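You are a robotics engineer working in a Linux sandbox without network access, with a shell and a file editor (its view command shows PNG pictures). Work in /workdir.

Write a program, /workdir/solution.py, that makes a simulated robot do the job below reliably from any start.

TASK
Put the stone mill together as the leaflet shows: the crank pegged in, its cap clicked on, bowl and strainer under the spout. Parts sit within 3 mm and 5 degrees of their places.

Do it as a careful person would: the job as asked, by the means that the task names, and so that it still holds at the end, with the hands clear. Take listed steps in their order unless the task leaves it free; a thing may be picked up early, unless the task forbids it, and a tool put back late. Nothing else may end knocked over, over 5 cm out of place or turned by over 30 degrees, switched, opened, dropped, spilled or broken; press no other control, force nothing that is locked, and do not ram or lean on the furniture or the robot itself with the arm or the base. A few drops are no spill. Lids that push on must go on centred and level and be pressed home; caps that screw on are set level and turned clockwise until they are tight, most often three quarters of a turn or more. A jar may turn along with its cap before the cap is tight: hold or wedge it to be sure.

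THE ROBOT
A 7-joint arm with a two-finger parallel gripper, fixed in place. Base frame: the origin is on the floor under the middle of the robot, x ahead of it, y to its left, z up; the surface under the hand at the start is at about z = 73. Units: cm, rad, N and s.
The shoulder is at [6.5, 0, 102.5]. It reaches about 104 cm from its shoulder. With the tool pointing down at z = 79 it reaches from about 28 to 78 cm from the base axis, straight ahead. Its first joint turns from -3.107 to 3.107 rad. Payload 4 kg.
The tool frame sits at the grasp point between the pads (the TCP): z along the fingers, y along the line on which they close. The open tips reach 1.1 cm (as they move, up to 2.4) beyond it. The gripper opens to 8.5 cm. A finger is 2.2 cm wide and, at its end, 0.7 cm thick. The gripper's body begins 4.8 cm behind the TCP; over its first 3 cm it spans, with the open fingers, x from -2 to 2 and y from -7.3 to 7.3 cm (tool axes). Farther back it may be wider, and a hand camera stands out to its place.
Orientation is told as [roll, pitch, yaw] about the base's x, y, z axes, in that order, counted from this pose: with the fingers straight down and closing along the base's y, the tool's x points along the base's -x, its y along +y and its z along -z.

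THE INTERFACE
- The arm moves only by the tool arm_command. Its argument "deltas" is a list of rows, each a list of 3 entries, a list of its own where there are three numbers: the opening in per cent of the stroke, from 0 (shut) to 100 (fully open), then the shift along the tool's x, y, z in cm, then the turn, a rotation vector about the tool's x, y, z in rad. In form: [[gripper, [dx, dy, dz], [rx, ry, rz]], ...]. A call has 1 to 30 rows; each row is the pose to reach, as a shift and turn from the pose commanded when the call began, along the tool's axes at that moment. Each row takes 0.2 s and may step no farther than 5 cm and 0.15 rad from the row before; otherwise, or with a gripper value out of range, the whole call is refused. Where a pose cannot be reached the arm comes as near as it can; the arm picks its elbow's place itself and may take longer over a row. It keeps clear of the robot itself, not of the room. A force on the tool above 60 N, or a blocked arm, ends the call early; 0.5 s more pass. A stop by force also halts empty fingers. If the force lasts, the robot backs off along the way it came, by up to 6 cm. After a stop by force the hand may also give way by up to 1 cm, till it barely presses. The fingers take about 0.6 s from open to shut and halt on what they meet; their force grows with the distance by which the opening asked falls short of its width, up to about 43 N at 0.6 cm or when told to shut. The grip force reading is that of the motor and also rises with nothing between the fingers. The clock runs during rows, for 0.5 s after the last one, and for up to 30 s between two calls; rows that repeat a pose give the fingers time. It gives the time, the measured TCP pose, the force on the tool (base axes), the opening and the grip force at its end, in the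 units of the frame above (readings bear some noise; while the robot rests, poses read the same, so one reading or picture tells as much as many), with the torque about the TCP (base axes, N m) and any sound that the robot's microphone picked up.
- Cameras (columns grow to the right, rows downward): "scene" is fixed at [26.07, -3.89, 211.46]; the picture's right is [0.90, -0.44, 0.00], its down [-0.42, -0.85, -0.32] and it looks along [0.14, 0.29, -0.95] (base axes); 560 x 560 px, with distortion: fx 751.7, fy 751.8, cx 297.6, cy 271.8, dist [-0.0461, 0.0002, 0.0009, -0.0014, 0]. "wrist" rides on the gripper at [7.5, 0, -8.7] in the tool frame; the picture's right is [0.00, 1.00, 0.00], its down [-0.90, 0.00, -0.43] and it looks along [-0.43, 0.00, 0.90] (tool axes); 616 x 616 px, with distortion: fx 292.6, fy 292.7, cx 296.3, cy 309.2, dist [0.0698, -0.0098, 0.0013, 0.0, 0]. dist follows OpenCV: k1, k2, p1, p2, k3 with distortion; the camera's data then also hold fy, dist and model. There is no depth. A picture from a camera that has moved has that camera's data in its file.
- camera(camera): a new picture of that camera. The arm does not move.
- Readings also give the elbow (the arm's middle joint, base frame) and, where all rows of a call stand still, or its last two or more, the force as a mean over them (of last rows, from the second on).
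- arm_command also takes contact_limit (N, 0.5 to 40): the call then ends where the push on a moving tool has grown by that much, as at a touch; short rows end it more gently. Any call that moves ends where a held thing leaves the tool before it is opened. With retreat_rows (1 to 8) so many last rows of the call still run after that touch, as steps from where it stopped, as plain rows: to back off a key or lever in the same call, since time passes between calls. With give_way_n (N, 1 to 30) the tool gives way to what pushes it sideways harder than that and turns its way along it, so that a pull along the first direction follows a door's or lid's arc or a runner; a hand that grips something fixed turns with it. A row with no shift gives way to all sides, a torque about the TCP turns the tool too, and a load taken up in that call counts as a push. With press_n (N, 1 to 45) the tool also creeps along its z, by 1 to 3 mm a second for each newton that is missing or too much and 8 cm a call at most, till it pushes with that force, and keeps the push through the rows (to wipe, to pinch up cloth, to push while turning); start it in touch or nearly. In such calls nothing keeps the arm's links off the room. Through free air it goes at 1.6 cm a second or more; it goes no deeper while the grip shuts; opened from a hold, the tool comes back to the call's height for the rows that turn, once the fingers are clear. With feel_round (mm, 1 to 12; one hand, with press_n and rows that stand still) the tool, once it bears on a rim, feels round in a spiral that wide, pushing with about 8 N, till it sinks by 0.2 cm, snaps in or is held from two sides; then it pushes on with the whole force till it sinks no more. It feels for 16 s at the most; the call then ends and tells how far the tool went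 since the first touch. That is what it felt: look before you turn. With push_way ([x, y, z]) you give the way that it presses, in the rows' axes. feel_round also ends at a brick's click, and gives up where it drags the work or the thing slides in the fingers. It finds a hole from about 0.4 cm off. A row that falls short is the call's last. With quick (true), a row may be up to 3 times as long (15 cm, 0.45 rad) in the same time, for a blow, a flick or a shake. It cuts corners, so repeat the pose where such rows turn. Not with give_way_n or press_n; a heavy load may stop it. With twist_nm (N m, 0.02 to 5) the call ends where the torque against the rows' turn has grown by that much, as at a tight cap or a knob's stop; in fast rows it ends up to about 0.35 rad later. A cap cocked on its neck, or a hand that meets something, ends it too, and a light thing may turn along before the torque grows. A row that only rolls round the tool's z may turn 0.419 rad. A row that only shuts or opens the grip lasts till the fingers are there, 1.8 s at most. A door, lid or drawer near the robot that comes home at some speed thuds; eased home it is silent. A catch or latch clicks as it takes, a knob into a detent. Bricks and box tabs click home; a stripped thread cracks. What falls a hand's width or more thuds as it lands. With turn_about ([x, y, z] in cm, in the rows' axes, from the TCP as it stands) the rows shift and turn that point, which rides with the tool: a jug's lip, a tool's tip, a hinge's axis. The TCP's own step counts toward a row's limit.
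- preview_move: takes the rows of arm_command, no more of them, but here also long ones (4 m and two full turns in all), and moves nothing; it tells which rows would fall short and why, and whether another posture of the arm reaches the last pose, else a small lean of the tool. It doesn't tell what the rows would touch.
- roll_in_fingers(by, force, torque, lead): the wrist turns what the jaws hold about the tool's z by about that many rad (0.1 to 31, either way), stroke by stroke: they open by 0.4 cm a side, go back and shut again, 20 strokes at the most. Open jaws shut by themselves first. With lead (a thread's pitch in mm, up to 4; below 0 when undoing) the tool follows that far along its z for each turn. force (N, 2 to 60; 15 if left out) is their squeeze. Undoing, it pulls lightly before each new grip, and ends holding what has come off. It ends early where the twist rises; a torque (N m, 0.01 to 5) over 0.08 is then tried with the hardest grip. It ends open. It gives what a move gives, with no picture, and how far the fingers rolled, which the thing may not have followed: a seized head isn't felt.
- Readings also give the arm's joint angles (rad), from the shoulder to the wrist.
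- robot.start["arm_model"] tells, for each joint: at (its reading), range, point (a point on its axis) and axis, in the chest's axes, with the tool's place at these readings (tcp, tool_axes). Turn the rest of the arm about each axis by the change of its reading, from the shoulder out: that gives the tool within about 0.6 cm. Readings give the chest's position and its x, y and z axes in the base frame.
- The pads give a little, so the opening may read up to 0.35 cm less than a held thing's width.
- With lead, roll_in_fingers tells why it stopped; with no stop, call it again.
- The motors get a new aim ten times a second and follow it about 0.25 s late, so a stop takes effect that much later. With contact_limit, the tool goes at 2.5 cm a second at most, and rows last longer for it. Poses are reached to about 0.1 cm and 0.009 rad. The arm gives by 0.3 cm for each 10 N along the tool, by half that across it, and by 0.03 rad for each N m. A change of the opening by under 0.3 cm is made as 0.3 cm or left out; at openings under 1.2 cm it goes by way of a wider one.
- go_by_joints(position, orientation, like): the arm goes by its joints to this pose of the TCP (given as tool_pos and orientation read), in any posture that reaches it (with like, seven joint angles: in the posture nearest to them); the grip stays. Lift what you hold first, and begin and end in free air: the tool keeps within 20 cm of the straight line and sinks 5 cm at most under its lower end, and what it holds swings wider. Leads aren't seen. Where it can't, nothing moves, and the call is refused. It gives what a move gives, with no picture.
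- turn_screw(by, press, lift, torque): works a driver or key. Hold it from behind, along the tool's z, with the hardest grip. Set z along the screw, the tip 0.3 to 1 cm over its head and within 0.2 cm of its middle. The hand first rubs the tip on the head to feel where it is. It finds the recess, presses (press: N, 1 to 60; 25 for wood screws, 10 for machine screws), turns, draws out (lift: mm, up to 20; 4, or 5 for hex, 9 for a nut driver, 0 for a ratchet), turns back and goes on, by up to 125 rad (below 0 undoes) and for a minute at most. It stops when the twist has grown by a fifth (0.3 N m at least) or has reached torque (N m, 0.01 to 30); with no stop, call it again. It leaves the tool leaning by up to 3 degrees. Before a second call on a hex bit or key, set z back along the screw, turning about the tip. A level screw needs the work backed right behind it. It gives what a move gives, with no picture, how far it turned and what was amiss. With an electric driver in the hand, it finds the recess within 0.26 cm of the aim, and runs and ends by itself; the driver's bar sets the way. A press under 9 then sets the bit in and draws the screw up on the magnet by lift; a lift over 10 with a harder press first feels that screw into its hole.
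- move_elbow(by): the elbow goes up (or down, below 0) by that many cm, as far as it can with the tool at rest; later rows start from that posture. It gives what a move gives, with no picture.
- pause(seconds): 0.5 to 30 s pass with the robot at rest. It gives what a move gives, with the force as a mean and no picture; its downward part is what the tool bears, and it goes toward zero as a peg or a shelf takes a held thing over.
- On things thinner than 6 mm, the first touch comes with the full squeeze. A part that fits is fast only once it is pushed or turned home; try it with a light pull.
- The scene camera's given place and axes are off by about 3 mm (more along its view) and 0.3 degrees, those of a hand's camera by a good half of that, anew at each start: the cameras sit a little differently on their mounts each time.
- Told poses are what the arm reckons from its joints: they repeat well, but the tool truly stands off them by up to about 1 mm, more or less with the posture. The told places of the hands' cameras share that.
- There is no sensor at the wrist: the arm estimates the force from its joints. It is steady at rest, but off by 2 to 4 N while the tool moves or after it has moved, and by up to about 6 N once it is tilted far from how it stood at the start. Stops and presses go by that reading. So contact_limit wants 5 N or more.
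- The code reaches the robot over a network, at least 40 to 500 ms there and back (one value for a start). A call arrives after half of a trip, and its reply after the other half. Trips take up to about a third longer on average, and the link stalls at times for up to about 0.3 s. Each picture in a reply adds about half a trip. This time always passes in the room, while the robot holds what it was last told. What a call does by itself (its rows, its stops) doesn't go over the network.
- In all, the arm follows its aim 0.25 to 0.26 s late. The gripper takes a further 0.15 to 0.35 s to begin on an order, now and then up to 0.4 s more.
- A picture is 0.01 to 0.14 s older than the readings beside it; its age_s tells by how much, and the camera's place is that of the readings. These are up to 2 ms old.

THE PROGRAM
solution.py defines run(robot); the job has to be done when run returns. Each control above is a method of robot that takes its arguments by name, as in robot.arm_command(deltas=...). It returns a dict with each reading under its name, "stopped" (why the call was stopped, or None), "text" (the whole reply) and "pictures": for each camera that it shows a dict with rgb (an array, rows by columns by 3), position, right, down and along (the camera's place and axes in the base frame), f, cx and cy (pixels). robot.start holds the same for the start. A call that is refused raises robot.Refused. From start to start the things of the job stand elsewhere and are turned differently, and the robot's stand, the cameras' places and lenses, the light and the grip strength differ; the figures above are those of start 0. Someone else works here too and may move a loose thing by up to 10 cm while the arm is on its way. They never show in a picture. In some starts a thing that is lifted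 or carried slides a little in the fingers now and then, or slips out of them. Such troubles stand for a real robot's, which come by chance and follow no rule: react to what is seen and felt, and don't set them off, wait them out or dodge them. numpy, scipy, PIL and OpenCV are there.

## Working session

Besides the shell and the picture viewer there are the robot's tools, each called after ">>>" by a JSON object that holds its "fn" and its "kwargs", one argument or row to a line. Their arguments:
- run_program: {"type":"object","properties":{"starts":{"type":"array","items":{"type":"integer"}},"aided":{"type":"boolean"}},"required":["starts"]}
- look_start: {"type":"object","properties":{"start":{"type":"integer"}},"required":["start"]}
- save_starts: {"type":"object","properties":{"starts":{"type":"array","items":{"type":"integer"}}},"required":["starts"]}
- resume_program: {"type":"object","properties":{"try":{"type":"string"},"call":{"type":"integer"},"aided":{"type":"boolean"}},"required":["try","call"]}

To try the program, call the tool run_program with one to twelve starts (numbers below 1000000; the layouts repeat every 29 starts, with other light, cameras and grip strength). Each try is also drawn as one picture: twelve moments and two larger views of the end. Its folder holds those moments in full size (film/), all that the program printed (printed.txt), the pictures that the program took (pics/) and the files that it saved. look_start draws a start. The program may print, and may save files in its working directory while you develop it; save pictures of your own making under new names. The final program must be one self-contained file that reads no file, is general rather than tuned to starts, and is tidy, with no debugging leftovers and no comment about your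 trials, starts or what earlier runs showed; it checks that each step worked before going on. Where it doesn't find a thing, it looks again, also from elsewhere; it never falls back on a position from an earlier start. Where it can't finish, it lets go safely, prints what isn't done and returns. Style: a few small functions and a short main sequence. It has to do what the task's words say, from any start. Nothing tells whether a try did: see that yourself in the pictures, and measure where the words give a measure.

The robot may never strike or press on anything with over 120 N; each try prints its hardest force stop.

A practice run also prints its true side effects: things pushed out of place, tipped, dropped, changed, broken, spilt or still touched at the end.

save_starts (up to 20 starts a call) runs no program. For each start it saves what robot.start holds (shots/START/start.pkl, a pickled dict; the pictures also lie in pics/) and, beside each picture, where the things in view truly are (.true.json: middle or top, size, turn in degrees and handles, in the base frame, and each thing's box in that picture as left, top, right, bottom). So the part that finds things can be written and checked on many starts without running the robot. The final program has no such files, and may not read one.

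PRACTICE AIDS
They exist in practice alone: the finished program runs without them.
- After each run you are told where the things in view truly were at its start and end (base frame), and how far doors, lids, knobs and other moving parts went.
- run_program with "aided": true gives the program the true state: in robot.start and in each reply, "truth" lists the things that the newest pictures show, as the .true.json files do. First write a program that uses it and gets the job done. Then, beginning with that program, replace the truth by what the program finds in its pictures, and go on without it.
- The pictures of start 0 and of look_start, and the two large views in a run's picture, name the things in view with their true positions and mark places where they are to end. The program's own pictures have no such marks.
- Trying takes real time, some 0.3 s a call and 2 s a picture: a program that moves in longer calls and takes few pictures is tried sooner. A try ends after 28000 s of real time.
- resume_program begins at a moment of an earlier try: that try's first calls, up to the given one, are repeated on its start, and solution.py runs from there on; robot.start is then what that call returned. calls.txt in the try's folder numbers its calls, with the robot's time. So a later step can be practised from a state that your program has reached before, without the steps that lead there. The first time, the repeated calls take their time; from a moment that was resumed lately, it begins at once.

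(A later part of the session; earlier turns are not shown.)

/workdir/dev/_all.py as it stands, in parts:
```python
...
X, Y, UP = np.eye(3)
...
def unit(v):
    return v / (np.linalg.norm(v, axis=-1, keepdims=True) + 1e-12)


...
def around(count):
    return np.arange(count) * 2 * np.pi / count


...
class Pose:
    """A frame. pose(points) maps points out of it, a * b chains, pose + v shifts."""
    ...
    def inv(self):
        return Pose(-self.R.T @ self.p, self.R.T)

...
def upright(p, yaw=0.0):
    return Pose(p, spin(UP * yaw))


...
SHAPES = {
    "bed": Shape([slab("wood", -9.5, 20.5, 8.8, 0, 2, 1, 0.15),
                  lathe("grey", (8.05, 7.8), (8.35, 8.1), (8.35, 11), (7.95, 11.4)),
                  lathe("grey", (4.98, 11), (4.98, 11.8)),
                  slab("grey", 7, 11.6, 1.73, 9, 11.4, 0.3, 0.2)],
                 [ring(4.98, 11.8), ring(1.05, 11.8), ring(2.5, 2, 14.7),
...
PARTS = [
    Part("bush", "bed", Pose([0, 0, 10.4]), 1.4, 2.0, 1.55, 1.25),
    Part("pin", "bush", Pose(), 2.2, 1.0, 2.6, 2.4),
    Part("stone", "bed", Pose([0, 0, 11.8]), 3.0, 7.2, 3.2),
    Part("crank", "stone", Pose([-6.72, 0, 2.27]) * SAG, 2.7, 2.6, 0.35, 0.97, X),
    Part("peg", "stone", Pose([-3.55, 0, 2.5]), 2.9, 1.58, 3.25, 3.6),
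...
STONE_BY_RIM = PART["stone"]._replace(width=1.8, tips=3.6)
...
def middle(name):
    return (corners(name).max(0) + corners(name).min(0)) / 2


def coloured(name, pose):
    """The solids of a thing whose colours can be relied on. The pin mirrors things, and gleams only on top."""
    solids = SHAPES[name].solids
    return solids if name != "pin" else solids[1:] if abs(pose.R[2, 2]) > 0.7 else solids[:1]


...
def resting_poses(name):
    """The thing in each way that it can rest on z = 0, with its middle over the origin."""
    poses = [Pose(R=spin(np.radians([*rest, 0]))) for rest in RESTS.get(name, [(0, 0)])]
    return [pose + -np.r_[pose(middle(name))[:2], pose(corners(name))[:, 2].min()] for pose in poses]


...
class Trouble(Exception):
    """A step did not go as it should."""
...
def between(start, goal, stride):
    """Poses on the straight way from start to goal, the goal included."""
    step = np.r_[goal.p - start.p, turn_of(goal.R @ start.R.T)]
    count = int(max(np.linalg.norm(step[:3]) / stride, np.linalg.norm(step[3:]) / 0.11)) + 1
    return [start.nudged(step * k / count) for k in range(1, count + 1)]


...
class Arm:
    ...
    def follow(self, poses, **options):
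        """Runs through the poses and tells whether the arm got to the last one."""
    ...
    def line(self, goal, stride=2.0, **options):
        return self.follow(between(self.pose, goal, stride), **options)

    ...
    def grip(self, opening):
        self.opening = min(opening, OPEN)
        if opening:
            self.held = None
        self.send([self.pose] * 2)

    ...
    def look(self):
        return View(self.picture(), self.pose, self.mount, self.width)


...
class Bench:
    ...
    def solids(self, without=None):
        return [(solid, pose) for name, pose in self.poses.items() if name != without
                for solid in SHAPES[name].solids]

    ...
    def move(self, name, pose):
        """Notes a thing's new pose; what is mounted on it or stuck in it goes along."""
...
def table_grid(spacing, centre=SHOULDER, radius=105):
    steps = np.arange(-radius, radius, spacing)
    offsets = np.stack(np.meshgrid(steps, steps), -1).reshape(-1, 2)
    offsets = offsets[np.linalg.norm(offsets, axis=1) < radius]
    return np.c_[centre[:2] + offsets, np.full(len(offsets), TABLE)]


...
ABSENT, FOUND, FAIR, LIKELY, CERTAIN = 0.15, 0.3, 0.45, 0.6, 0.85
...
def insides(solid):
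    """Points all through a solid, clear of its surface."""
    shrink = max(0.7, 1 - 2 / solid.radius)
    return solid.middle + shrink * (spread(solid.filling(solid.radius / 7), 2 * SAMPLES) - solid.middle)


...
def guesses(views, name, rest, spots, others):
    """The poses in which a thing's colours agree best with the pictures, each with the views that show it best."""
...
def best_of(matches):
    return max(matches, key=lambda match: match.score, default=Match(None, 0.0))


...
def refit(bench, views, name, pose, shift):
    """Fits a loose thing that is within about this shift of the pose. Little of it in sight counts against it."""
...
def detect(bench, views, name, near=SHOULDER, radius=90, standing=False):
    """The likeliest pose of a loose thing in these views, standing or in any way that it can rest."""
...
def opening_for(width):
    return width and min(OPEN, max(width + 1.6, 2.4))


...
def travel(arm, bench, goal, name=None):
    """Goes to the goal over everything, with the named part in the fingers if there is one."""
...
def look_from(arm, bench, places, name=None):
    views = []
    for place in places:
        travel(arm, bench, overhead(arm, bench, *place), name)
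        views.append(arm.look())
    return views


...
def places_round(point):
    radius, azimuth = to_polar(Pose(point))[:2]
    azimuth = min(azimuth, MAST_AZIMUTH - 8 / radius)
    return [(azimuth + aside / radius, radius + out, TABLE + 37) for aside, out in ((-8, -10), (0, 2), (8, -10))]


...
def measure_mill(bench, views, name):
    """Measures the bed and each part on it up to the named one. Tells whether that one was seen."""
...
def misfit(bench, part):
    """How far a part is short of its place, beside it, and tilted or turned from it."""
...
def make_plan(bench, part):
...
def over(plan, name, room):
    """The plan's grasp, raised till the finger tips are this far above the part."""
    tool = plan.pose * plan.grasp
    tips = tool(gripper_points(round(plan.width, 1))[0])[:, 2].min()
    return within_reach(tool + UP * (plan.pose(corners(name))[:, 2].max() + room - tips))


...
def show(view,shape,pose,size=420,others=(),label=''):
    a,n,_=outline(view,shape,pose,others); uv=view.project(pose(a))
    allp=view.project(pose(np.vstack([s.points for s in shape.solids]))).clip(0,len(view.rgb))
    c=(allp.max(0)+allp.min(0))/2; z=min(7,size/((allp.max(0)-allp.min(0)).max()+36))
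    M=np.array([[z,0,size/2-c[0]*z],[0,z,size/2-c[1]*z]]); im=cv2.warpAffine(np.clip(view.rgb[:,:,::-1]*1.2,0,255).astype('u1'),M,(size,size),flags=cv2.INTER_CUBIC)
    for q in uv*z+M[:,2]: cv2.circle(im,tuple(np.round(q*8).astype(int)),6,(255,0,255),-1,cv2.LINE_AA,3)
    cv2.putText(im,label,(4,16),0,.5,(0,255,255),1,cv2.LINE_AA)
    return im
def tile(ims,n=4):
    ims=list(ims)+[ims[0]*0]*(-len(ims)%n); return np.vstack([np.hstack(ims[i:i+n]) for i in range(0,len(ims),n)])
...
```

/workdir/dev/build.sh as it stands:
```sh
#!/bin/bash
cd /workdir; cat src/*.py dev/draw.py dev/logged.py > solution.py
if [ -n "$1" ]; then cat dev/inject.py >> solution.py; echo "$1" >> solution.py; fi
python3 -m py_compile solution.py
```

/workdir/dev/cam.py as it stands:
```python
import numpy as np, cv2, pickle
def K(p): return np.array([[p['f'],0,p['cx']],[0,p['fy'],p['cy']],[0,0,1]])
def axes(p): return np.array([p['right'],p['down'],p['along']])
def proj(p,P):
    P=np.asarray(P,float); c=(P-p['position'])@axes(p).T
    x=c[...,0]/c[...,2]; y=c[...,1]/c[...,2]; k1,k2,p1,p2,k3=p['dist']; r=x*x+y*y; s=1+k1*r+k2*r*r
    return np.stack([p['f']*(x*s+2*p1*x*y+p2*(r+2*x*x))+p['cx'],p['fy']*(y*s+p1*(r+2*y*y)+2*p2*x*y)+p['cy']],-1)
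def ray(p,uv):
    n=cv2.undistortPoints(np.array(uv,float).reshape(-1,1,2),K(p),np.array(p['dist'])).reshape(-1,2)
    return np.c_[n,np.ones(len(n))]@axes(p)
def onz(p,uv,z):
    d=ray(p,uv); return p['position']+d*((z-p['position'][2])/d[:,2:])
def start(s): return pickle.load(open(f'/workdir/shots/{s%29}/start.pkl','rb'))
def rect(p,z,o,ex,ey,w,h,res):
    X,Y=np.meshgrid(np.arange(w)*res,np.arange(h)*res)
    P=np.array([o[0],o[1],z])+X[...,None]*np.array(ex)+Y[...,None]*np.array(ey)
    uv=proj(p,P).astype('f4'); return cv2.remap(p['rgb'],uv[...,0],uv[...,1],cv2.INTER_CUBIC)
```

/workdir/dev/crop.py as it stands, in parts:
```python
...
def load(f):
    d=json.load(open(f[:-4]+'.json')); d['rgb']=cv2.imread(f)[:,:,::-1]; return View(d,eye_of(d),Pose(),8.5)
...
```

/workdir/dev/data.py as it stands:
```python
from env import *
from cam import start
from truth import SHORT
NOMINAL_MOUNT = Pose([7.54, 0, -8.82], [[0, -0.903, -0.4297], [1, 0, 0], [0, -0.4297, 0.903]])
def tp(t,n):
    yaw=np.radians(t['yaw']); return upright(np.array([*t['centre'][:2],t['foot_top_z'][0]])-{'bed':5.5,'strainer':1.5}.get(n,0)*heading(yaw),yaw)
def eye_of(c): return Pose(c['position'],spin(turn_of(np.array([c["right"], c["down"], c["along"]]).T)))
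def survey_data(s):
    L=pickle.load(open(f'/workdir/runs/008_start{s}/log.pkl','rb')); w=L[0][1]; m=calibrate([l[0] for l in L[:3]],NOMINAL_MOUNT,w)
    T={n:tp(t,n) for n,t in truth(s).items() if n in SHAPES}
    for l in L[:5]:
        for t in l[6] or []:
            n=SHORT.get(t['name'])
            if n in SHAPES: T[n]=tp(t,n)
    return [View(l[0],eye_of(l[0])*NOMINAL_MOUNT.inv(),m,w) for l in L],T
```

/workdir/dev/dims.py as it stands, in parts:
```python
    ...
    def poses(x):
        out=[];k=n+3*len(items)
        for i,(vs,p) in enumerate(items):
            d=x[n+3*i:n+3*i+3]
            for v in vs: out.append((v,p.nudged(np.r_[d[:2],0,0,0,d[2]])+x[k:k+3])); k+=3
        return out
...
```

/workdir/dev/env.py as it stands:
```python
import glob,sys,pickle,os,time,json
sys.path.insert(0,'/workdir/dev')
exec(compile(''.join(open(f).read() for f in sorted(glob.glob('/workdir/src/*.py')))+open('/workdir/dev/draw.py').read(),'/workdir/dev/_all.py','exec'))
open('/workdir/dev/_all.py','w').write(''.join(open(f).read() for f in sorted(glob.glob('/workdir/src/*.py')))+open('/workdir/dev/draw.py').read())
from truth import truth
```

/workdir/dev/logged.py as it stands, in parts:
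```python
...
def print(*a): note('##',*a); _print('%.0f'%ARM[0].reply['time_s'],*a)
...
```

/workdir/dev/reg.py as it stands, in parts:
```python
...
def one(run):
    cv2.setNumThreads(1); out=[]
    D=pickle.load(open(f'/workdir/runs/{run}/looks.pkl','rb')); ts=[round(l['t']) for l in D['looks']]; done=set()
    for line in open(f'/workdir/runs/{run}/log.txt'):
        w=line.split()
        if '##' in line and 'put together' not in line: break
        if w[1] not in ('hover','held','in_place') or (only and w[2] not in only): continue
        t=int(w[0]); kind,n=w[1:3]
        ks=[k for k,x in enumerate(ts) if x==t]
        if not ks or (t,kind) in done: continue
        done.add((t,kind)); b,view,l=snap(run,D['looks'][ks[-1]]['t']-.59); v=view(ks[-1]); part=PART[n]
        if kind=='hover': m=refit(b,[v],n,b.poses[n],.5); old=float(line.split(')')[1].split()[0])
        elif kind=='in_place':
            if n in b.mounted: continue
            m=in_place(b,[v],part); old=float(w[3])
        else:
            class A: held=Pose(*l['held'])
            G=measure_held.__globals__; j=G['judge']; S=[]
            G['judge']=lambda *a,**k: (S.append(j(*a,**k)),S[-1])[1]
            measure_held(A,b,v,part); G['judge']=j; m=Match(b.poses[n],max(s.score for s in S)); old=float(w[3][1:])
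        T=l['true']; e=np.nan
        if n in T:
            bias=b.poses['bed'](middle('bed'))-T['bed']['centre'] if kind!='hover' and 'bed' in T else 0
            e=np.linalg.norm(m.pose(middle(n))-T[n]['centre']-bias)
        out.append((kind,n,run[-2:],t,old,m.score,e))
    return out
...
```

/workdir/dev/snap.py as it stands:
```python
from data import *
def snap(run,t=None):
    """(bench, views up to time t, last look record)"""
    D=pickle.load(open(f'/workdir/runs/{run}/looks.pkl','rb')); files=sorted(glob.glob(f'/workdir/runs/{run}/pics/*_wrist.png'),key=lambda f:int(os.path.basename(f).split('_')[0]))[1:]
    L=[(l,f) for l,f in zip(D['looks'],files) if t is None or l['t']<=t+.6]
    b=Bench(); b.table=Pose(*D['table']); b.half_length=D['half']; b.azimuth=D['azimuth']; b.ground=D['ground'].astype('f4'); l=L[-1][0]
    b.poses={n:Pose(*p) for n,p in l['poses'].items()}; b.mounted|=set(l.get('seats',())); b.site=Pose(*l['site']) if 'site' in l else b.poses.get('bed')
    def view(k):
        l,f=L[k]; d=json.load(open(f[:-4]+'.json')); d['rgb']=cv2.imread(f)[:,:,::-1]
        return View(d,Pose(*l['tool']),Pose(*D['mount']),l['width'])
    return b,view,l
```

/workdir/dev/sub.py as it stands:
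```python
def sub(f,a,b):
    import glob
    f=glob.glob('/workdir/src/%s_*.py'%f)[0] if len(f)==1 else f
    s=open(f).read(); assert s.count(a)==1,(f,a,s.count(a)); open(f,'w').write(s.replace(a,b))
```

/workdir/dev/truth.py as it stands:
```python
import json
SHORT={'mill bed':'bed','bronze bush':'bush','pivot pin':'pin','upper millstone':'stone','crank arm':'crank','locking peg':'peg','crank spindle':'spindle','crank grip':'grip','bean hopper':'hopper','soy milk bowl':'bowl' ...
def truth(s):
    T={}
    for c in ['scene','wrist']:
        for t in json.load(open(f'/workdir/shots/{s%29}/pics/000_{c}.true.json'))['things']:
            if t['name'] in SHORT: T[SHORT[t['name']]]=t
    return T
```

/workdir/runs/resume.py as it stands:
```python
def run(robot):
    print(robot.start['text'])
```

```bash
cd /workdir/dev; cat > t24.py <<'EOF'
from snap import *
ims=[]
for t,c in ((548,[28.8,31.4,73]),(700,[57.8,16.9,73])):
    b,view,l=snap('031_start61',t); V=[view(k) for k in (-1,-2,-3)]; print(l['true']['cap'])
    sp=table_grid(.36,np.array(c),4)
    for rest in resting_poses('cap')[1:2]:
        for pose,shown in guesses(V,'cap',rest,sp,b.solids(without='cap')): print('guess',pose(middle('cap')),np.degrees(np.arctan2(pose.R[1,2],pose.R[0,2])),refit(b,shown,'cap',pose,.36).score)
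    ms=[refit(b,V,'cap',upright(c,a)*resting_poses('cap')[1],.36) for a in around(16)]; print(np.array([m.score for m in ms])); m=best_of(ms)
    ims+=[show(v,SHAPES['cap'],m.pose,200) for v in V]
cv2.imwrite('/workdir/pics/p.png',tile(ims,6))
EOF
OMP_NUM_THREADS=1 python3 t24.py; cat > world.py <<'EOF'
from data import *
for run in sys.argv[1:]:
    T=pickle.load(open(f'/workdir/runs/{run}/looks.pkl','rb'))['looks'][-1]['true']
    if not T: continue
    bed=tp(T['bed'],'bed'); N={'bed':bed}; out=[]
    for p in PARTS:
        N[p.name]=N[p.parent]*p.place
        if p.name in ('stone','crank','peg','cap','hopper','bowl'): out.append('%s %s'%(p.name,((np.array(T[p.name]['centre'])-N[p.name](middle(p.name)))@bed.R)[:2]))
    st=[l for l in open(f'/workdir/runs/{run}/log.txt') if 'steered' in l][-1].split('steered')[1].split('true')[0]
    print(run[-2:],' '.join(out).replace('0.','.'),'y',T['stone']['yaw']-T['bed']['yaw'],T['crank']['yaw']-T['bed']['yaw'],'est',st)
EOF
python3 world.py 022_start6{2,4,5} 025_start4{0,2,3,5,6,8} 026_start5{2,3,4} 029_start54 030_start53 031_start{55,56,57,59,60,61} | sed -E 's/ +/ /g'
```

```text
{'name': 'spindle cap', 'centre': [28.8, 31.4, 74.1], 'size': [2.2, 2.2, 1.5], 'yaw': 148.0, 'tilt': 90, 'foot_top_z': [72.6, 75.6]}
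guess [28.76 31.36 74.09] 45.00000000000001 0.5534241612752279
guess [28.76 31.72 74.09] -112.50000000000006 0.3149109408259392
guess [28.76 31.36 74.09] 157.5 0.06849817151591282
guess [28.76 32.08 74.09] 0.0 0.153211077322831
[0.18 0.25 0.56 0.6  0.34 0.16 0.11 0.07 0.1  0.16 0.31 0.31 0.2  0.08 0.08 0.08]
{'name': 'spindle cap', 'centre': [57.8, 16.9, 74.1], 'size': [2.2, 2.2, 1.5], 'yaw': 111.0, 'tilt': 90, 'foot_top_z': [72.9, 75.3]}
guess [58.12 17.22 74.09] -157.50000000000003 0.27077351642005587
guess [57.76 17.22 74.09] 22.5 0.3347742107679259
guess [57.76 16.86 74.09] 135.0 0.07179249793488458
guess [57.76 16.86 74.09] -67.5 0.07033281699872353
[0.28 0.33 0.26 0.12 0.09 0.08 0.09 0.18 0.34 0.27 0.39 0.17 0.07 0.07 0.08 0.13]
62 stone [.05 .12] crank [.12 .14] peg [.14 .13] cap [.08 .16] hopper [.11 .09] bowl [ .07 -.05] y 0.0 -1.0 est [-0. 0.02 0. ] 
64 stone [-.16 .1 ] crank [-.08 .21] peg [. .16] cap [-.12 .34] hopper [-.1 .12] bowl [.07 .19] y 0.0 -2.0 est [-0. 0.05 0. ] 
65 stone [.04 .09] crank [.1 .23] peg [.15 .16] cap [.07 .38] hopper [.12 .02] bowl [ .1 -.03] y -1.0 -3.0 est [-0. 0.07 0. ] 
40 stone [ .04 -.04] crank [ .01 -. ] peg [.09 .07] cap [-.01 -.02] hopper [ .06 -.09] bowl [-.16 -.02] y 0.0 1.0 est [-0. 0.05 0. ] 
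42 stone [-.02 -.1 ] crank [-.04 -.08] peg [.05 .01] cap [ .06 -.08] hopper [ .04 -.12] bowl [ .03 -.21] y -1.0 1.0 est [0. 0.02 0. ] 
43 stone [-.02 .05] crank [-.02 .07] peg [.07 .1 ] cap [.01 .18] hopper [.04 .03] bowl [.22 .17] y 0.0 -1.0 est [-0. 0.08 0.01] 
45 stone [-.08 .12] crank [-.16 .24] peg [-.13 .04] cap [-.24 .31] hopper [-.12 .16] bowl [-.19 .21] y 0.0 -2.0 est [0. 0.06 0.01] 
46 stone [. .01] crank [-. .07] peg [.05 .02] cap [.06 .13] hopper [ .1 -.09] bowl [.22 .04] y -1.0 -1.0 est [-0. 0.05 0.01] 
48 stone [.05 .02] crank [-.02 . ] peg [-. .02] cap [ .01 -.09] hopper [-.03 .05] bowl [-.15 -.02] y 0.0 1.0 est [0. 0.05 0.01] 
52 stone [-.16 -.01] crank [-.11 .06] peg [-.09 .02] cap [-.14 -.03] hopper [-.03 -.01] bowl [-.13 -.09] y 0.0 0.0 est [0. 0.06 0. ] 
53 stone [-.05 -.1 ] crank [-.12 -.34] peg [ .04 -.21] cap [-.02 -.52] hopper [-.08 -.07] bowl [-.1 -.1] y 1.0 2.0 est [-0. 0.06 0.01] 
54 stone [.03 .11] crank [.01 .28] peg [.04 .15] cap [-.05 .41] hopper [.02 .16] bowl [-. .22] y -1.0 -2.0 est [-0. 0.05 0.01] 
54 stone [-.03 .04] crank [-.06 .2 ] peg [.04 .15] cap [.03 .35] hopper [.03 .02] bowl [.08 .15] y 0.0 -2.0 est [-0. 0.03 0.01] 
53 stone [-.05 -.1 ] crank [-.04 -.28] peg [ .04 -.21] cap [-.08 -.44] hopper [-.03 -.15] bowl [-.13 .12] y 1.0 2.0 est [-0.05 0.1 0. ] 
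55 stone [-.02 . ] crank [-.09 .14] peg [-. .14] cap [.02 .21] hopper [-.03 . ] bowl [.06 .21] y -1.0 -1.0 est [-0. 0.05 0.02] 
56 stone [-.09 .03] crank [-.09 .07] peg [-. .02] cap [-.12 .2 ] hopper [-.03 .05] bowl [.28 .12] y 0.0 -1.0 est [-0. 0.03 0. ] 
57 stone [.04 .05] crank [.04 .35] peg [.01 .17] cap [-.03 .47] hopper [-.03 -.1 ] bowl [-.13 -.03] y -2.0 -3.0 est [-0. 0.08 0.02] 
59 stone [. .11] crank [.02 .14] peg [.05 .18] cap [. .32] hopper [.08 .09] bowl [ .06 -. ] y -1.0 -2.0 est [-0. 0.02 0.01] 
60 stone [-.1 . ] crank [-.19 .18] peg [-.15 .04] cap [-.25 .23] hopper [-.1 .05] bowl [-.2 .16] y 0.0 -2.0 est [-0. 0.06 0.01] 
61 stone [-.09 -.07] crank [-.09 . ] peg [-.07 -.07] cap [-.12 .21] hopper [-.1 -.07] bowl [-.22 .07] y 0.0 -2.0 est [0. 0.09 0.01] 
```

View /workdir/pics/p.png

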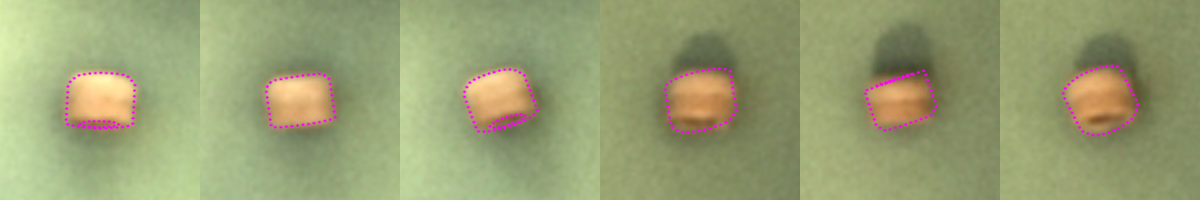

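```bash
cd /workdir/dev && python3 - <<'EOF'
from sub import sub
sub('e','''        for solid in coloured(name, pose):
            inner = pose(insides(solid))
''','''        grazing = abs(unit(view.eye.p - pose.p) @ pose.R[:, 2]) < 0.5
        solids = [solid for solid in coloured(name, pose) if not (grazing and solid.colour == "dark")]
        for solid in solids:
            inner = pose(insides(solid))
''')
sub('e','''{solid.colour for solid in coloured(name, pose)}:''','''{solid.colour for solid in solids}:''')
sub('e','''        place = self.poses[part.parent] * part.place
        return upright''','''        """Where a part belongs. The stone makes up for the crank's play, so that the crank is opposite the spout."""
        place = self.poses[part.parent] * part.place
        if part.name == "stone" and "spindle" in self.mounted:
            x, y, _ = self.poses["stone"].inv()(self.poses["spindle"].p)
            return place * upright([0, 0, 0], -y / x)
        return upright''')
sub('g','''        with suppress(Trouble):
            travel(arm, bench, over(make_plan(bench, STONE_BY_RIM), "stone", 2.5))
            measure_mill(bench, [arm.look()], "stone")
            _, beside, angle = misfit(bench, STONE_BY_RIM)
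            if beside < 0.1 and angle < 0.02:
                return
''','''        with suppress(Trouble):
            measure_mill(bench, look_from(arm, bench, places_round(bench.poses["bed"](-3 * X))), "crank")
            _, beside, angle = misfit(bench, STONE_BY_RIM)
            if beside < 0.12 and angle < 0.014:
                return
            crank = bench.poses["bed"].inv() * bench.poses["crank"]
            travel(arm, bench, over(make_plan(bench, STONE_BY_RIM), "stone", 2.5))
            measure_mill(bench, [arm.look()], "stone")
            bench.move("crank", bench.poses["bed"] * crank)
''')
sub('g','''    """Brings the open fingers down round the part. Returns how far above the planned grasp they stopped."""
    goal, above = plan.pose * plan.grasp + shift, over(plan, name, 0.6) + shift
    arm.grip(opening_for(plan.width))
    if not arm.follow(between(arm.pose, above, 1.0) + between(above, goal, 0.4), contact_limit=10):
        arm.line(arm.pose + UP * 0.15)
    short = arm.pose.p[2] - goal.p[2]
    if short > (1.0 if name == "stone" else 0.5):
        raise Trouble("the fingers met something")
    return short
''','''    """Brings the open fingers down round the part. Returns how far above the planned grasp they stopped.

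    The stone's feed hole leaves the finger little room, so there it is also tried a little to each side.
    """
    arm.grip(opening_for(plan.width))
    for aside in (0, 0.14, -0.14, 0.28, -0.28) if name == "stone" else (0,):
        goal = plan.pose * plan.grasp * Pose(aside * X) + shift
        above = over(plan, name, 0.6) * Pose(aside * X) + shift
        if not arm.follow(between(arm.pose, above, 1.0) + between(above, goal, 0.4), contact_limit=10):
            arm.line(arm.pose + UP * 0.15)
        if (short := arm.pose.p[2] - goal.p[2]) < (1.0 if name == "stone" else 0.5):
            return short
    raise Trouble("the fingers met something")
''')
sub('g','''        if match.score < FOUND:
            bench.decoys''','''        if match.score < LIKELY:
            match = best_of([match, detect(bench, views, part.name, plan.pose(middle(part.name)), 3)])
        if match.score < FOUND:
            bench.decoys''')
EOF
cat > t24.py <<'EOF'
from snap import *
for t,c in ((548,[28.8,31.4,73]),(575,[28.8,31.4,73]),(700,[57.8,16.9,73]),(766,[57,17,73])):
    b,view,l=snap('031_start61',t); V=[view(k) for k in (-1,-2,-3)][:3 if t in (548,700) else 1]; print(l['true']['cap']['yaw'])
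    m=detect(b,V,'cap',np.array(c),4); print(m,np.degrees(np.arctan2(m.pose.R[1,2],m.pose.R[0,2])))
    ms=[refit(b,V,'cap',upright(c,a)*resting_poses('cap')[1],.36) for a in around(16)]; print(np.array([m.score for m in ms]))
EOF
OMP_NUM_THREADS=1 python3 t24.py
```

```text
148.0
Match(pose=(29.16 32.22 74.09 yaw 63.3 tilt 90.5), score=0.9453125) -117.09819364774454
[0.47 0.54 0.88 0.92 0.61 0.5  0.53 0.41 0.46 0.54 0.92 0.94 0.61 0.36 0.44 0.49]
148.0
Match(pose=(28.36 30.87 74.07 yaw -116.4 tilt 91.1), score=1.0) 56.49336116381615
[0.41 0.28 1.   1.   0.82 0.4  0.38 0.51 0.38 0.35 0.77 0.76 0.35 0.3  0.41 0.31]
111.0
Match(pose=(57.17 16.79 74.10 yaw -161.6 tilt 90.0), score=0.9371069182389937) 21.59046766378126
[0.82 0.94 0.8  0.46 0.49 0.49 0.42 0.44 0.85 0.93 0.77 0.47 0.38 0.39 0.41 0.49]
111.0
Match(pose=(58.04 17.23 73.99 yaw -165.1 tilt 89.8), score=0.5627826426340186) -160.32235259486868
[0.56 0.61 0.45 0.24 0.2  0.32 0.34 0.27 0.52 0.55 0.32 0.18 0.14 0.37 0.37 0.25]
```

```bash
cd /workdir && dev/build.sh && cp -r src /tmp/src_032
```

```text
(no output)
```

>>> {"fn": "run_program", "kwargs": {
  "starts": [63,67,69,70,95,97],
  "aided": true
}}

```text
start 63: the program ran to its end; ended at 1102 s after 461 calls; force stops 0; side effects: none; picture: runs/032_start63/film.png
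truly, at the start (base frame, cm): mill bed middle [60.4, 32.1, 78.9], turned -137.0 degrees; bronze bush middle [31.8, 40.2, 74.1], turned 12.0 degrees; pivot pin middle [25.4, 38.1, 75.6], turned -44.0 degrees; upper millstone middle [39.7, 48.3, 75.7], turned -85.0 degrees; crank arm middle [41.7, 19.9, 74.0], turned -108.0 degrees; locking peg middle [31.7, 56.1, 75.1], turned 167.0 degrees; crank spindle middle [31.5, 32.3, 77.7], turned -44.0 degrees; crank grip middle [46.6, 38.0, 75.5], turned -153.0 degrees; bean hopper middle [23.4, 27.4, 75.3], turned 26.0 degrees; soy milk bowl middle [73.7, 18.5, 75.1], turned 125.0 degrees; strainer middle [54.3, 3.0, 74.4], turned -15.0 degrees; spindle cap middle [67.8, 12.3, 73.7], turned 42.0 degrees; peg block middle [30.5, 33.2, 74.2], turned -44.0 degrees
truly, at the end (base frame, cm): mill bed middle [60.3, 32.1, 78.9], turned -137.0 degrees; upper millstone middle [64.3, 35.8, 87.5], turned -137.0 degrees; crank arm middle [69.3, 40.3, 87.9], turned -138.0 degrees; locking peg middle [66.9, 38.1, 89.4], turned 139.0 degrees; crank grip middle [71.6, 42.2, 91.8], turned -81.0 degrees; bean hopper middle [62.3, 33.9, 91.3], turned -3.0 degrees; soy milk bowl middle [53.5, 25.6, 76.6], turned 118.0 degrees; strainer middle [54.3, 3.0, 74.4], turned -15.0 degrees; spindle cap middle [71.7, 42.3, 95.2], turned 66.0 degrees; peg block middle [30.4, 33.1, 74.2], turned -44.0 degrees; red cake box lid flap middle [24.0, 47.1, 73.1], turned to 0.0 degrees (shut 90.0, open 0.0); mill leaflet middle [79.3, 51.1, 86.3], turned -45.0 degrees; red cake box left lid wing middle [23.8, 60.1, 73.1], turned to 0.0 degrees (shut 90.0, open 0.0)
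truly, parts that move: red cake box lid flap turns from 90 (shut) to 0 (open) degrees: 0 at the start, 0 to 0 on the way, 0 at the end; red cake box right lid wing turns from 90 (shut) to 0 (open) degrees: 0 at the start, 0 to 0 on the way, 0 at the end; red cake box lid turns from 90 (shut) to 0 (open) degrees: 0 at the start, 0 to 0 on the way, 0 at the end; red cake box left lid wing turns from 90 (shut) to 0 (open) degrees: 0 at the start, 0 to 0 on the way, 0 at the end
780 strainer: the arm was stopped on its way
837 strainer: the arm was stopped on its way
894 strainer: the arm was stopped on its way
948 strainer: the arm was stopped on its way
1003 strainer: the arm was stopped on its way
1059 strainer: the arm was stopped on its way
1102 Stopped, as dev time limit. Not done: strainer.

start 67: the program ran to its end; ended at 657 s after 330 calls; force stops 0; side effects: none; picture: runs/032_start67/film.png
truly, at the start (base frame, cm): mill bed middle [49.8, 48.8, 78.9], turned -43.0 degrees; bronze bush middle [29.6, 34.1, 74.1], turned 48.0 degrees; pivot pin middle [18.2, 51.5, 75.6], turned -45.0 degrees; upper millstone middle [33.1, 70.6, 75.7], turned 3.0 degrees; crank arm middle [47.8, 27.5, 74.0], turned -57.0 degrees; locking peg middle [27.5, 61.0, 75.1], turned -85.0 degrees; crank spindle middle [24.2, 45.5, 77.7], turned -45.0 degrees; crank grip middle [45.4, 17.3, 75.5], turned -169.0 degrees; bean hopper middle [10.7, 49.5, 75.3], turned -145.0 degrees; soy milk bowl middle [66.4, 30.1, 75.1], turned -163.0 degrees; strainer middle [60.9, 10.1, 74.4], turned 38.0 degrees; spindle cap middle [58.0, 25.3, 73.7], turned -161.0 degrees; peg block middle [23.2, 46.5, 74.2], turned -45.0 degrees; red cake box right lid wing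 middle [3.9, 61.4, 73.1], turned to 0.0 degrees (shut 90.0, open 0.0); red cake box lid flap middle [16.9, 61.2, 73.1], turned to 0.0 degrees (shut 90.0, open 0.0); red cake box lid middle [10.1, 68.1, 73.1], turned to 0.0 degrees (shut 90.0, open 0.0)
truly, at the end (base frame, cm): mill bed middle [49.8, 48.8, 78.9], turned -43.0 degrees; upper millstone middle [45.8, 52.6, 87.5], turned -42.0 degrees; crank arm middle [41.0, 57.3, 87.9], turned -45.0 degrees; locking peg middle [43.3, 55.0, 89.4], turned -99.0 degrees; crank spindle middle [38.8, 59.4, 91.1], turned -39.0 degrees; crank grip middle [38.8, 59.5, 91.8], turned -102.0 degrees; bean hopper middle [47.9, 50.8, 91.3], turned 168.0 degrees; soy milk bowl middle [56.6, 42.6, 76.6], turned -150.0 degrees; strainer middle [57.8, 41.6, 78.2], turned -43.0 degrees; spindle cap middle [38.7, 59.5, 95.2], turned -106.0 degrees; peg block middle [23.2, 46.4, 74.2], turned -45.0 degrees; red cake box lid flap middle [16.9, 61.2, 73.1], turned to 0.0 degrees (shut 90.0, open 0.0); mill leaflet middle [64.3, 69.3, 86.3], turned -52.0 degrees; red cake box lid middle [10.1, 68.1, 73.1], turned to 0.0 degrees (shut 90.0, open 0.0); red cake box left lid wing middle [16.8, 74.3, 73.1], turned to 0.0 degrees (shut 90.0, open 0.0); red cake box right lid wing middle [3.9, 61.4, 73.1], turned to 0.0 degrees (shut 90.0, open 0.0)
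truly, parts that move: red cake box right lid wing turns from 90 (shut) to 0 (open) degrees: 0 at the start, 0 to 0 on the way, 0 at the end; red cake box lid flap turns from 90 (shut) to 0 (open) degrees: 0 at the start, 0 to 0 on the way, 0 at the end; red cake box lid turns from 90 (shut) to 0 (open) degrees: 0 at the start, 0 to 0 on the way, 0 at the end; red cake box left lid wing turns from 90 (shut) to 0 (open) degrees: 0 at the start, 0 to 0 on the way, 0 at the end
656 The mill is put together.

start 69: the program ran to its end; ended at 663 s after 352 calls; force stops 0; side effects: none; picture: runs/032_start69/film.png
truly, at the start (base frame, cm): mill bed middle [50.6, 45.7, 78.9], turned -35.0 degrees; bronze bush middle [33.7, 36.3, 74.1], turned -29.0 degrees; pivot pin middle [18.2, 51.5, 75.6], turned -45.0 degrees; upper millstone middle [29.2, 59.9, 75.7], turned -135.0 degrees; crank arm middle [9.6, 49.9, 74.0], turned -63.0 degrees; locking peg middle [23.9, 36.6, 75.1], turned 131.0 degrees; crank spindle middle [24.2, 45.5, 77.7], turned -45.0 degrees; crank grip middle [37.1, 31.1, 75.5], turned 77.0 degrees; bean hopper middle [11.6, 59.3, 75.6], turned -38.0 degrees; soy milk bowl middle [74.1, 22.4, 75.1], turned -8.0 degrees; strainer middle [57.2, 15.6, 74.4], turned -138.0 degrees; spindle cap middle [24.8, 53.4, 73.7], turned 135.0 degrees
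truly, at the end (base frame, cm): mill bed middle [50.6, 45.8, 78.9], turned -35.0 degrees; upper millstone middle [46.0, 48.9, 87.5], turned -33.0 degrees; crank arm middle [40.4, 52.7, 87.9], turned -35.0 degrees; locking peg middle [43.1, 50.9, 89.4], turned 121.0 degrees; crank grip middle [37.8, 54.5, 91.8], turned 110.0 degrees; bean hopper middle [48.2, 47.5, 91.3], turned -70.0 degrees; soy milk bowl middle [58.0, 40.7, 76.6], turned 23.0 degrees; strainer middle [59.2, 39.9, 78.2], turned -34.0 degrees; spindle cap middle [37.8, 54.5, 95.2], turned 132.0 degrees; peg block middle [23.1, 46.6, 74.2], turned -45.0 degrees; red cake box lid flap middle [14.9, 63.3, 73.2], turned to -0.0 degrees (shut 90.0, open 0.0); mill leaflet middle [73.2, 59.9, 86.3], turned -46.0 degrees
truly, parts that move: red cake box lid flap turns from 90 (shut) to 0 (open) degrees: 0 at the start, 0 to 0 on the way, -0 at the end; red cake box lid turns from 90 (shut) to 0 (open) degrees: -0 at the start, -0 to -0 on the way, 0 at the end; red cake box right lid wing turns from 90 (shut) to 0 (open) degrees: 0 at the start, 0 to 0 on the way, 0 at the end; red cake box left lid wing turns from 90 (shut) to 0 (open) degrees: 0 at the start, 0 to 0 on the way, 0 at the end
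545 bowl: it is not where it was
663 The mill is put together.

start 70: the program ran to its end; ended at 646 s after 334 calls; force stops 0; side effects: none; picture: runs/032_start70/film.png
truly, at the start (base frame, cm): mill bed middle [46.6, 38.6, 78.9], turned 47.0 degrees; bronze bush middle [49.3, 3.9, 74.1], turned -126.0 degrees; pivot pin middle [15.2, 34.9, 75.6], turned -31.0 degrees; upper millstone middle [33.5, 54.1, 75.7], turned -104.0 degrees; crank arm middle [31.0, 14.4, 74.0], turned 127.0 degrees; locking peg middle [19.8, 21.7, 75.1], turned -140.0 degrees; crank spindle middle [22.4, 30.7, 77.7], turned -31.0 degrees; crank grip middle [37.7, 19.1, 75.5], turned 116.0 degrees; bean hopper middle [46.7, 12.6, 75.3], turned 4.0 degrees; soy milk bowl middle [60.9, 26.8, 75.1], turned -29.0 degrees; strainer middle [65.9, 4.5, 74.4], turned -102.0 degrees; spindle cap middle [74.9, 26.3, 73.7], turned 179.0 degrees; peg block middle [21.2, 31.4, 74.2], turned -31.0 degrees; red cake box lid flap middle [16.9, 47.1, 73.1], turned to 0.0 degrees (shut 90.0, open 0.0); red cake box right lid wing middle [3.9, 47.3, 73.1], turned to 0.0 degrees (shut 90.0, open 0.0); red cake box lid middle [10.1, 53.9, 73.1], turned to 0.0 degrees (shut 90.0, open 0.0)
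truly, at the end (base frame, cm): mill bed middle [46.6, 38.6, 78.9], turned 47.0 degrees; upper millstone middle [42.8, 34.4, 87.5], turned 46.0 degrees; crank arm middle [38.3, 29.5, 87.9], turned 48.0 degrees; locking peg middle [40.4, 31.9, 89.4], turned -145.0 degrees; crank grip middle [36.2, 27.2, 91.8], turned -128.0 degrees; bean hopper middle [44.7, 36.3, 91.3], turned 30.0 degrees; soy milk bowl middle [53.0, 45.2, 76.6], turned -62.0 degrees; strainer middle [54.0, 46.3, 78.2], turned 47.0 degrees; spindle cap middle [36.2, 27.2, 95.2], turned -159.0 degrees; peg block middle [21.3, 31.2, 74.2], turned -31.0 degrees; red cake box lid flap middle [16.9, 47.1, 73.1], turned to 0.0 degrees (shut 90.0, open 0.0); red cake box lid middle [10.1, 53.9, 73.1], turned to 0.0 degrees (shut 90.0, open 0.0); red cake box left lid wing middle [16.8, 60.1, 73.1], turned to 0.0 degrees (shut 90.0, open 0.0); red cake box right lid wing middle [3.9, 47.3, 73.1], turned to 0.0 degrees (shut 90.0, open 0.0)
truly, parts that move: red cake box lid flap turns from 90 (shut) to 0 (open) degrees: 0 at the start, 0 to 0 on the way, 0 at the end; red cake box right lid wing turns from 90 (shut) to 0 (open) degrees: 0 at the start, 0 to 0 on the way, 0 at the end; red cake box lid turns from 90 (shut) to 0 (open) degrees: 0 at the start, 0 to 0 on the way, 0 at the end; red cake box left lid wing turns from 90 (shut) to 0 (open) degrees: 0 at the start, 0 to 0 on the way, 0 at the end
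646 The mill is put together.

start 95: the program ran to its end; ended at 602 s after 325 calls; force stops 0; side effects: none; picture: runs/032_start95/film.png
truly, at the start (base frame, cm): mill bed middle [50.3, 8.0, 78.9], turned -90.0 degrees; bronze bush middle [33.6, -0.8, 74.1], turned -6.0 degrees; pivot pin middle [33.9, 33.4, 75.6], turned -81.0 degrees; upper millstone middle [47.5, 30.6, 75.7], turned 72.0 degrees; locking peg middle [59.3, 32.2, 75.1], turned 64.0 degrees; crank spindle middle [35.2, 25.1, 77.7], turned -81.0 degrees; crank grip middle [51.7, -12.2, 75.5], turned -7.0 degrees; bean hopper middle [31.5, 10.1, 75.3], turned 21.0 degrees; soy milk bowl middle [65.4, -19.6, 75.1], turned -17.0 degrees; strainer middle [33.3, -24.9, 74.4], turned -83.0 degrees; spindle cap middle [49.2, -16.6, 73.7], turned 67.0 degrees; peg block middle [35.0, 26.5, 74.2], turned -81.0 degrees; red cake box right lid wing middle [31.2, 50.6, 73.1], turned to 0.0 degrees (shut 90.0, open 0.0); red cake box lid flap middle [40.3, 41.3, 73.1], turned to 0.0 degrees (shut 90.0, open 0.0); red cake box lid middle [40.3, 50.9, 73.1], turned to 0.0 degrees (shut 90.0, open 0.0); red cake box right back ear middle [30.2, 61.1, 73.1], turned to 0.0 degrees (shut 90.0, open 0.0)
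truly, at the end (base frame, cm): mill bed middle [50.3, 8.0, 78.9], turned -90.0 degrees; upper millstone middle [50.3, 13.6, 87.5], turned -89.0 degrees; crank arm middle [50.3, 20.3, 87.9], turned -91.0 degrees; locking peg middle [50.2, 17.1, 89.4], turned 37.0 degrees; crank spindle middle [50.4, 23.3, 91.1], turned -99.0 degrees; crank grip middle [50.4, 23.3, 91.8], turned 73.0 degrees; bean hopper middle [50.3, 10.8, 91.3], turned -8.0 degrees; soy milk bowl middle [50.3, -1.2, 76.6], turned -1.0 degrees; strainer middle [50.3, -2.7, 78.2], turned -90.0 degrees; spindle cap middle [50.4, 23.4, 95.2], turned 115.0 degrees; peg block middle [35.0, 26.5, 74.2], turned -81.0 degrees; red cake box lid flap middle [40.3, 41.3, 73.1], turned to 0.0 degrees (shut 90.0, open 0.0); mill leaflet middle [75.9, 17.6, 86.3], turned -86.0 degrees
truly, parts that move: red cake box right lid wing turns from 90 (shut) to 0 (open) degrees: 0 at the start, 0 to 0 on the way, 0 at the end; red cake box lid flap turns from 90 (shut) to 0 (open) degrees: 0 at the start, 0 to 0 on the way, 0 at the end; red cake box lid turns from 90 (shut) to 0 (open) degrees: 0 at the start, 0 to 0 on the way, 0 at the end; red cake box right back ear turns from 90 (shut) to 0 (open) degrees: 0 at the start, 0 to 0 on the way, 0 at the end; red cake box left lid wing turns from 90 (shut) to 0 (open) degrees: 0 at the start, 0 to 0 on the way, 0 at the end
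483 bowl: it is not where it was
602 The mill is put together.

start 97: the program ran to its end; ended at 660 s after 320 calls; force stops 0; side effects: none; picture: runs/032_start97/film.png
truly, at the start (base frame, cm): mill bed middle [58.6, 31.7, 78.9], turned -51.0 degrees; bronze bush middle [16.3, 36.1, 74.1], turned 169.0 degrees; pivot pin middle [25.3, 37.3, 75.6], turned -45.0 degrees; upper millstone middle [40.6, 52.0, 75.7], turned 20.0 degrees; crank arm middle [49.4, 15.6, 74.0], turned -96.0 degrees; locking peg middle [37.5, 41.1, 75.1], turned 89.0 degrees; crank spindle middle [31.2, 31.4, 77.7], turned -45.0 degrees; crank grip middle [74.4, 3.0, 75.5], turned 136.0 degrees; bean hopper middle [32.4, 19.5, 75.3], turned 162.0 degrees; soy milk bowl middle [68.2, 9.2, 75.1], turned -42.0 degrees; strainer middle [62.0, -2.2, 74.4], turned 46.0 degrees; spindle cap middle [44.2, 24.3, 73.7], turned -135.0 degrees; peg block middle [30.3, 32.4, 74.2], turned -45.0 degrees
truly, at the end (base frame, cm): mill bed middle [58.6, 31.7, 78.9], turned -51.0 degrees; upper millstone middle [55.3, 35.9, 87.5], turned -53.0 degrees; crank arm middle [51.1, 41.2, 87.9], turned -51.0 degrees; locking peg middle [53.1, 38.7, 89.4], turned 72.0 degrees; crank grip middle [49.2, 43.5, 91.8], turned -174.0 degrees; bean hopper middle [56.9, 33.7, 91.3], turned 158.0 degrees; soy milk bowl middle [64.3, 24.3, 76.6], turned -30.0 degrees; strainer middle [65.2, 23.1, 78.2], turned -51.0 degrees; spindle cap middle [49.1, 43.7, 95.2], turned 5.0 degrees; peg block middle [30.4, 32.3, 74.2], turned -45.0 degrees; red cake box lid flap middle [24.0, 47.1, 73.1], turned to 0.0 degrees (shut 90.0, open 0.0); mill leaflet middle [75.3, 50.7, 86.3], turned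 -51.0 degrees; red cake box lid middle [17.2, 53.9, 73.1], turned to 0.0 degrees (shut 90.0, open 0.0); red cake box left lid wing middle [23.8, 60.1, 73.1], turned to 0.0 degrees (shut 90.0, open 0.0); red cake box right lid wing middle [11.0, 47.3, 73.1], turned to 0.0 degrees (shut 90.0, open 0.0)
truly, parts that move: red cake box lid flap turns from 90 (shut) to 0 (open) degrees: 0 at the start, 0 to 0 on the way, 0 at the end; red cake box right lid wing turns from 90 (shut) to 0 (open) degrees: 0 at the start, 0 to 0 on the way, 0 at the end; red cake box lid turns from 90 (shut) to 0 (open) degrees: 0 at the start, 0 to 0 on the way, 0 at the end; red cake box left lid wing turns from 90 (shut) to 0 (open) degrees: 0 at the start, 0 to 0 on the way, 0 at the end
660 The mill is put together.
```

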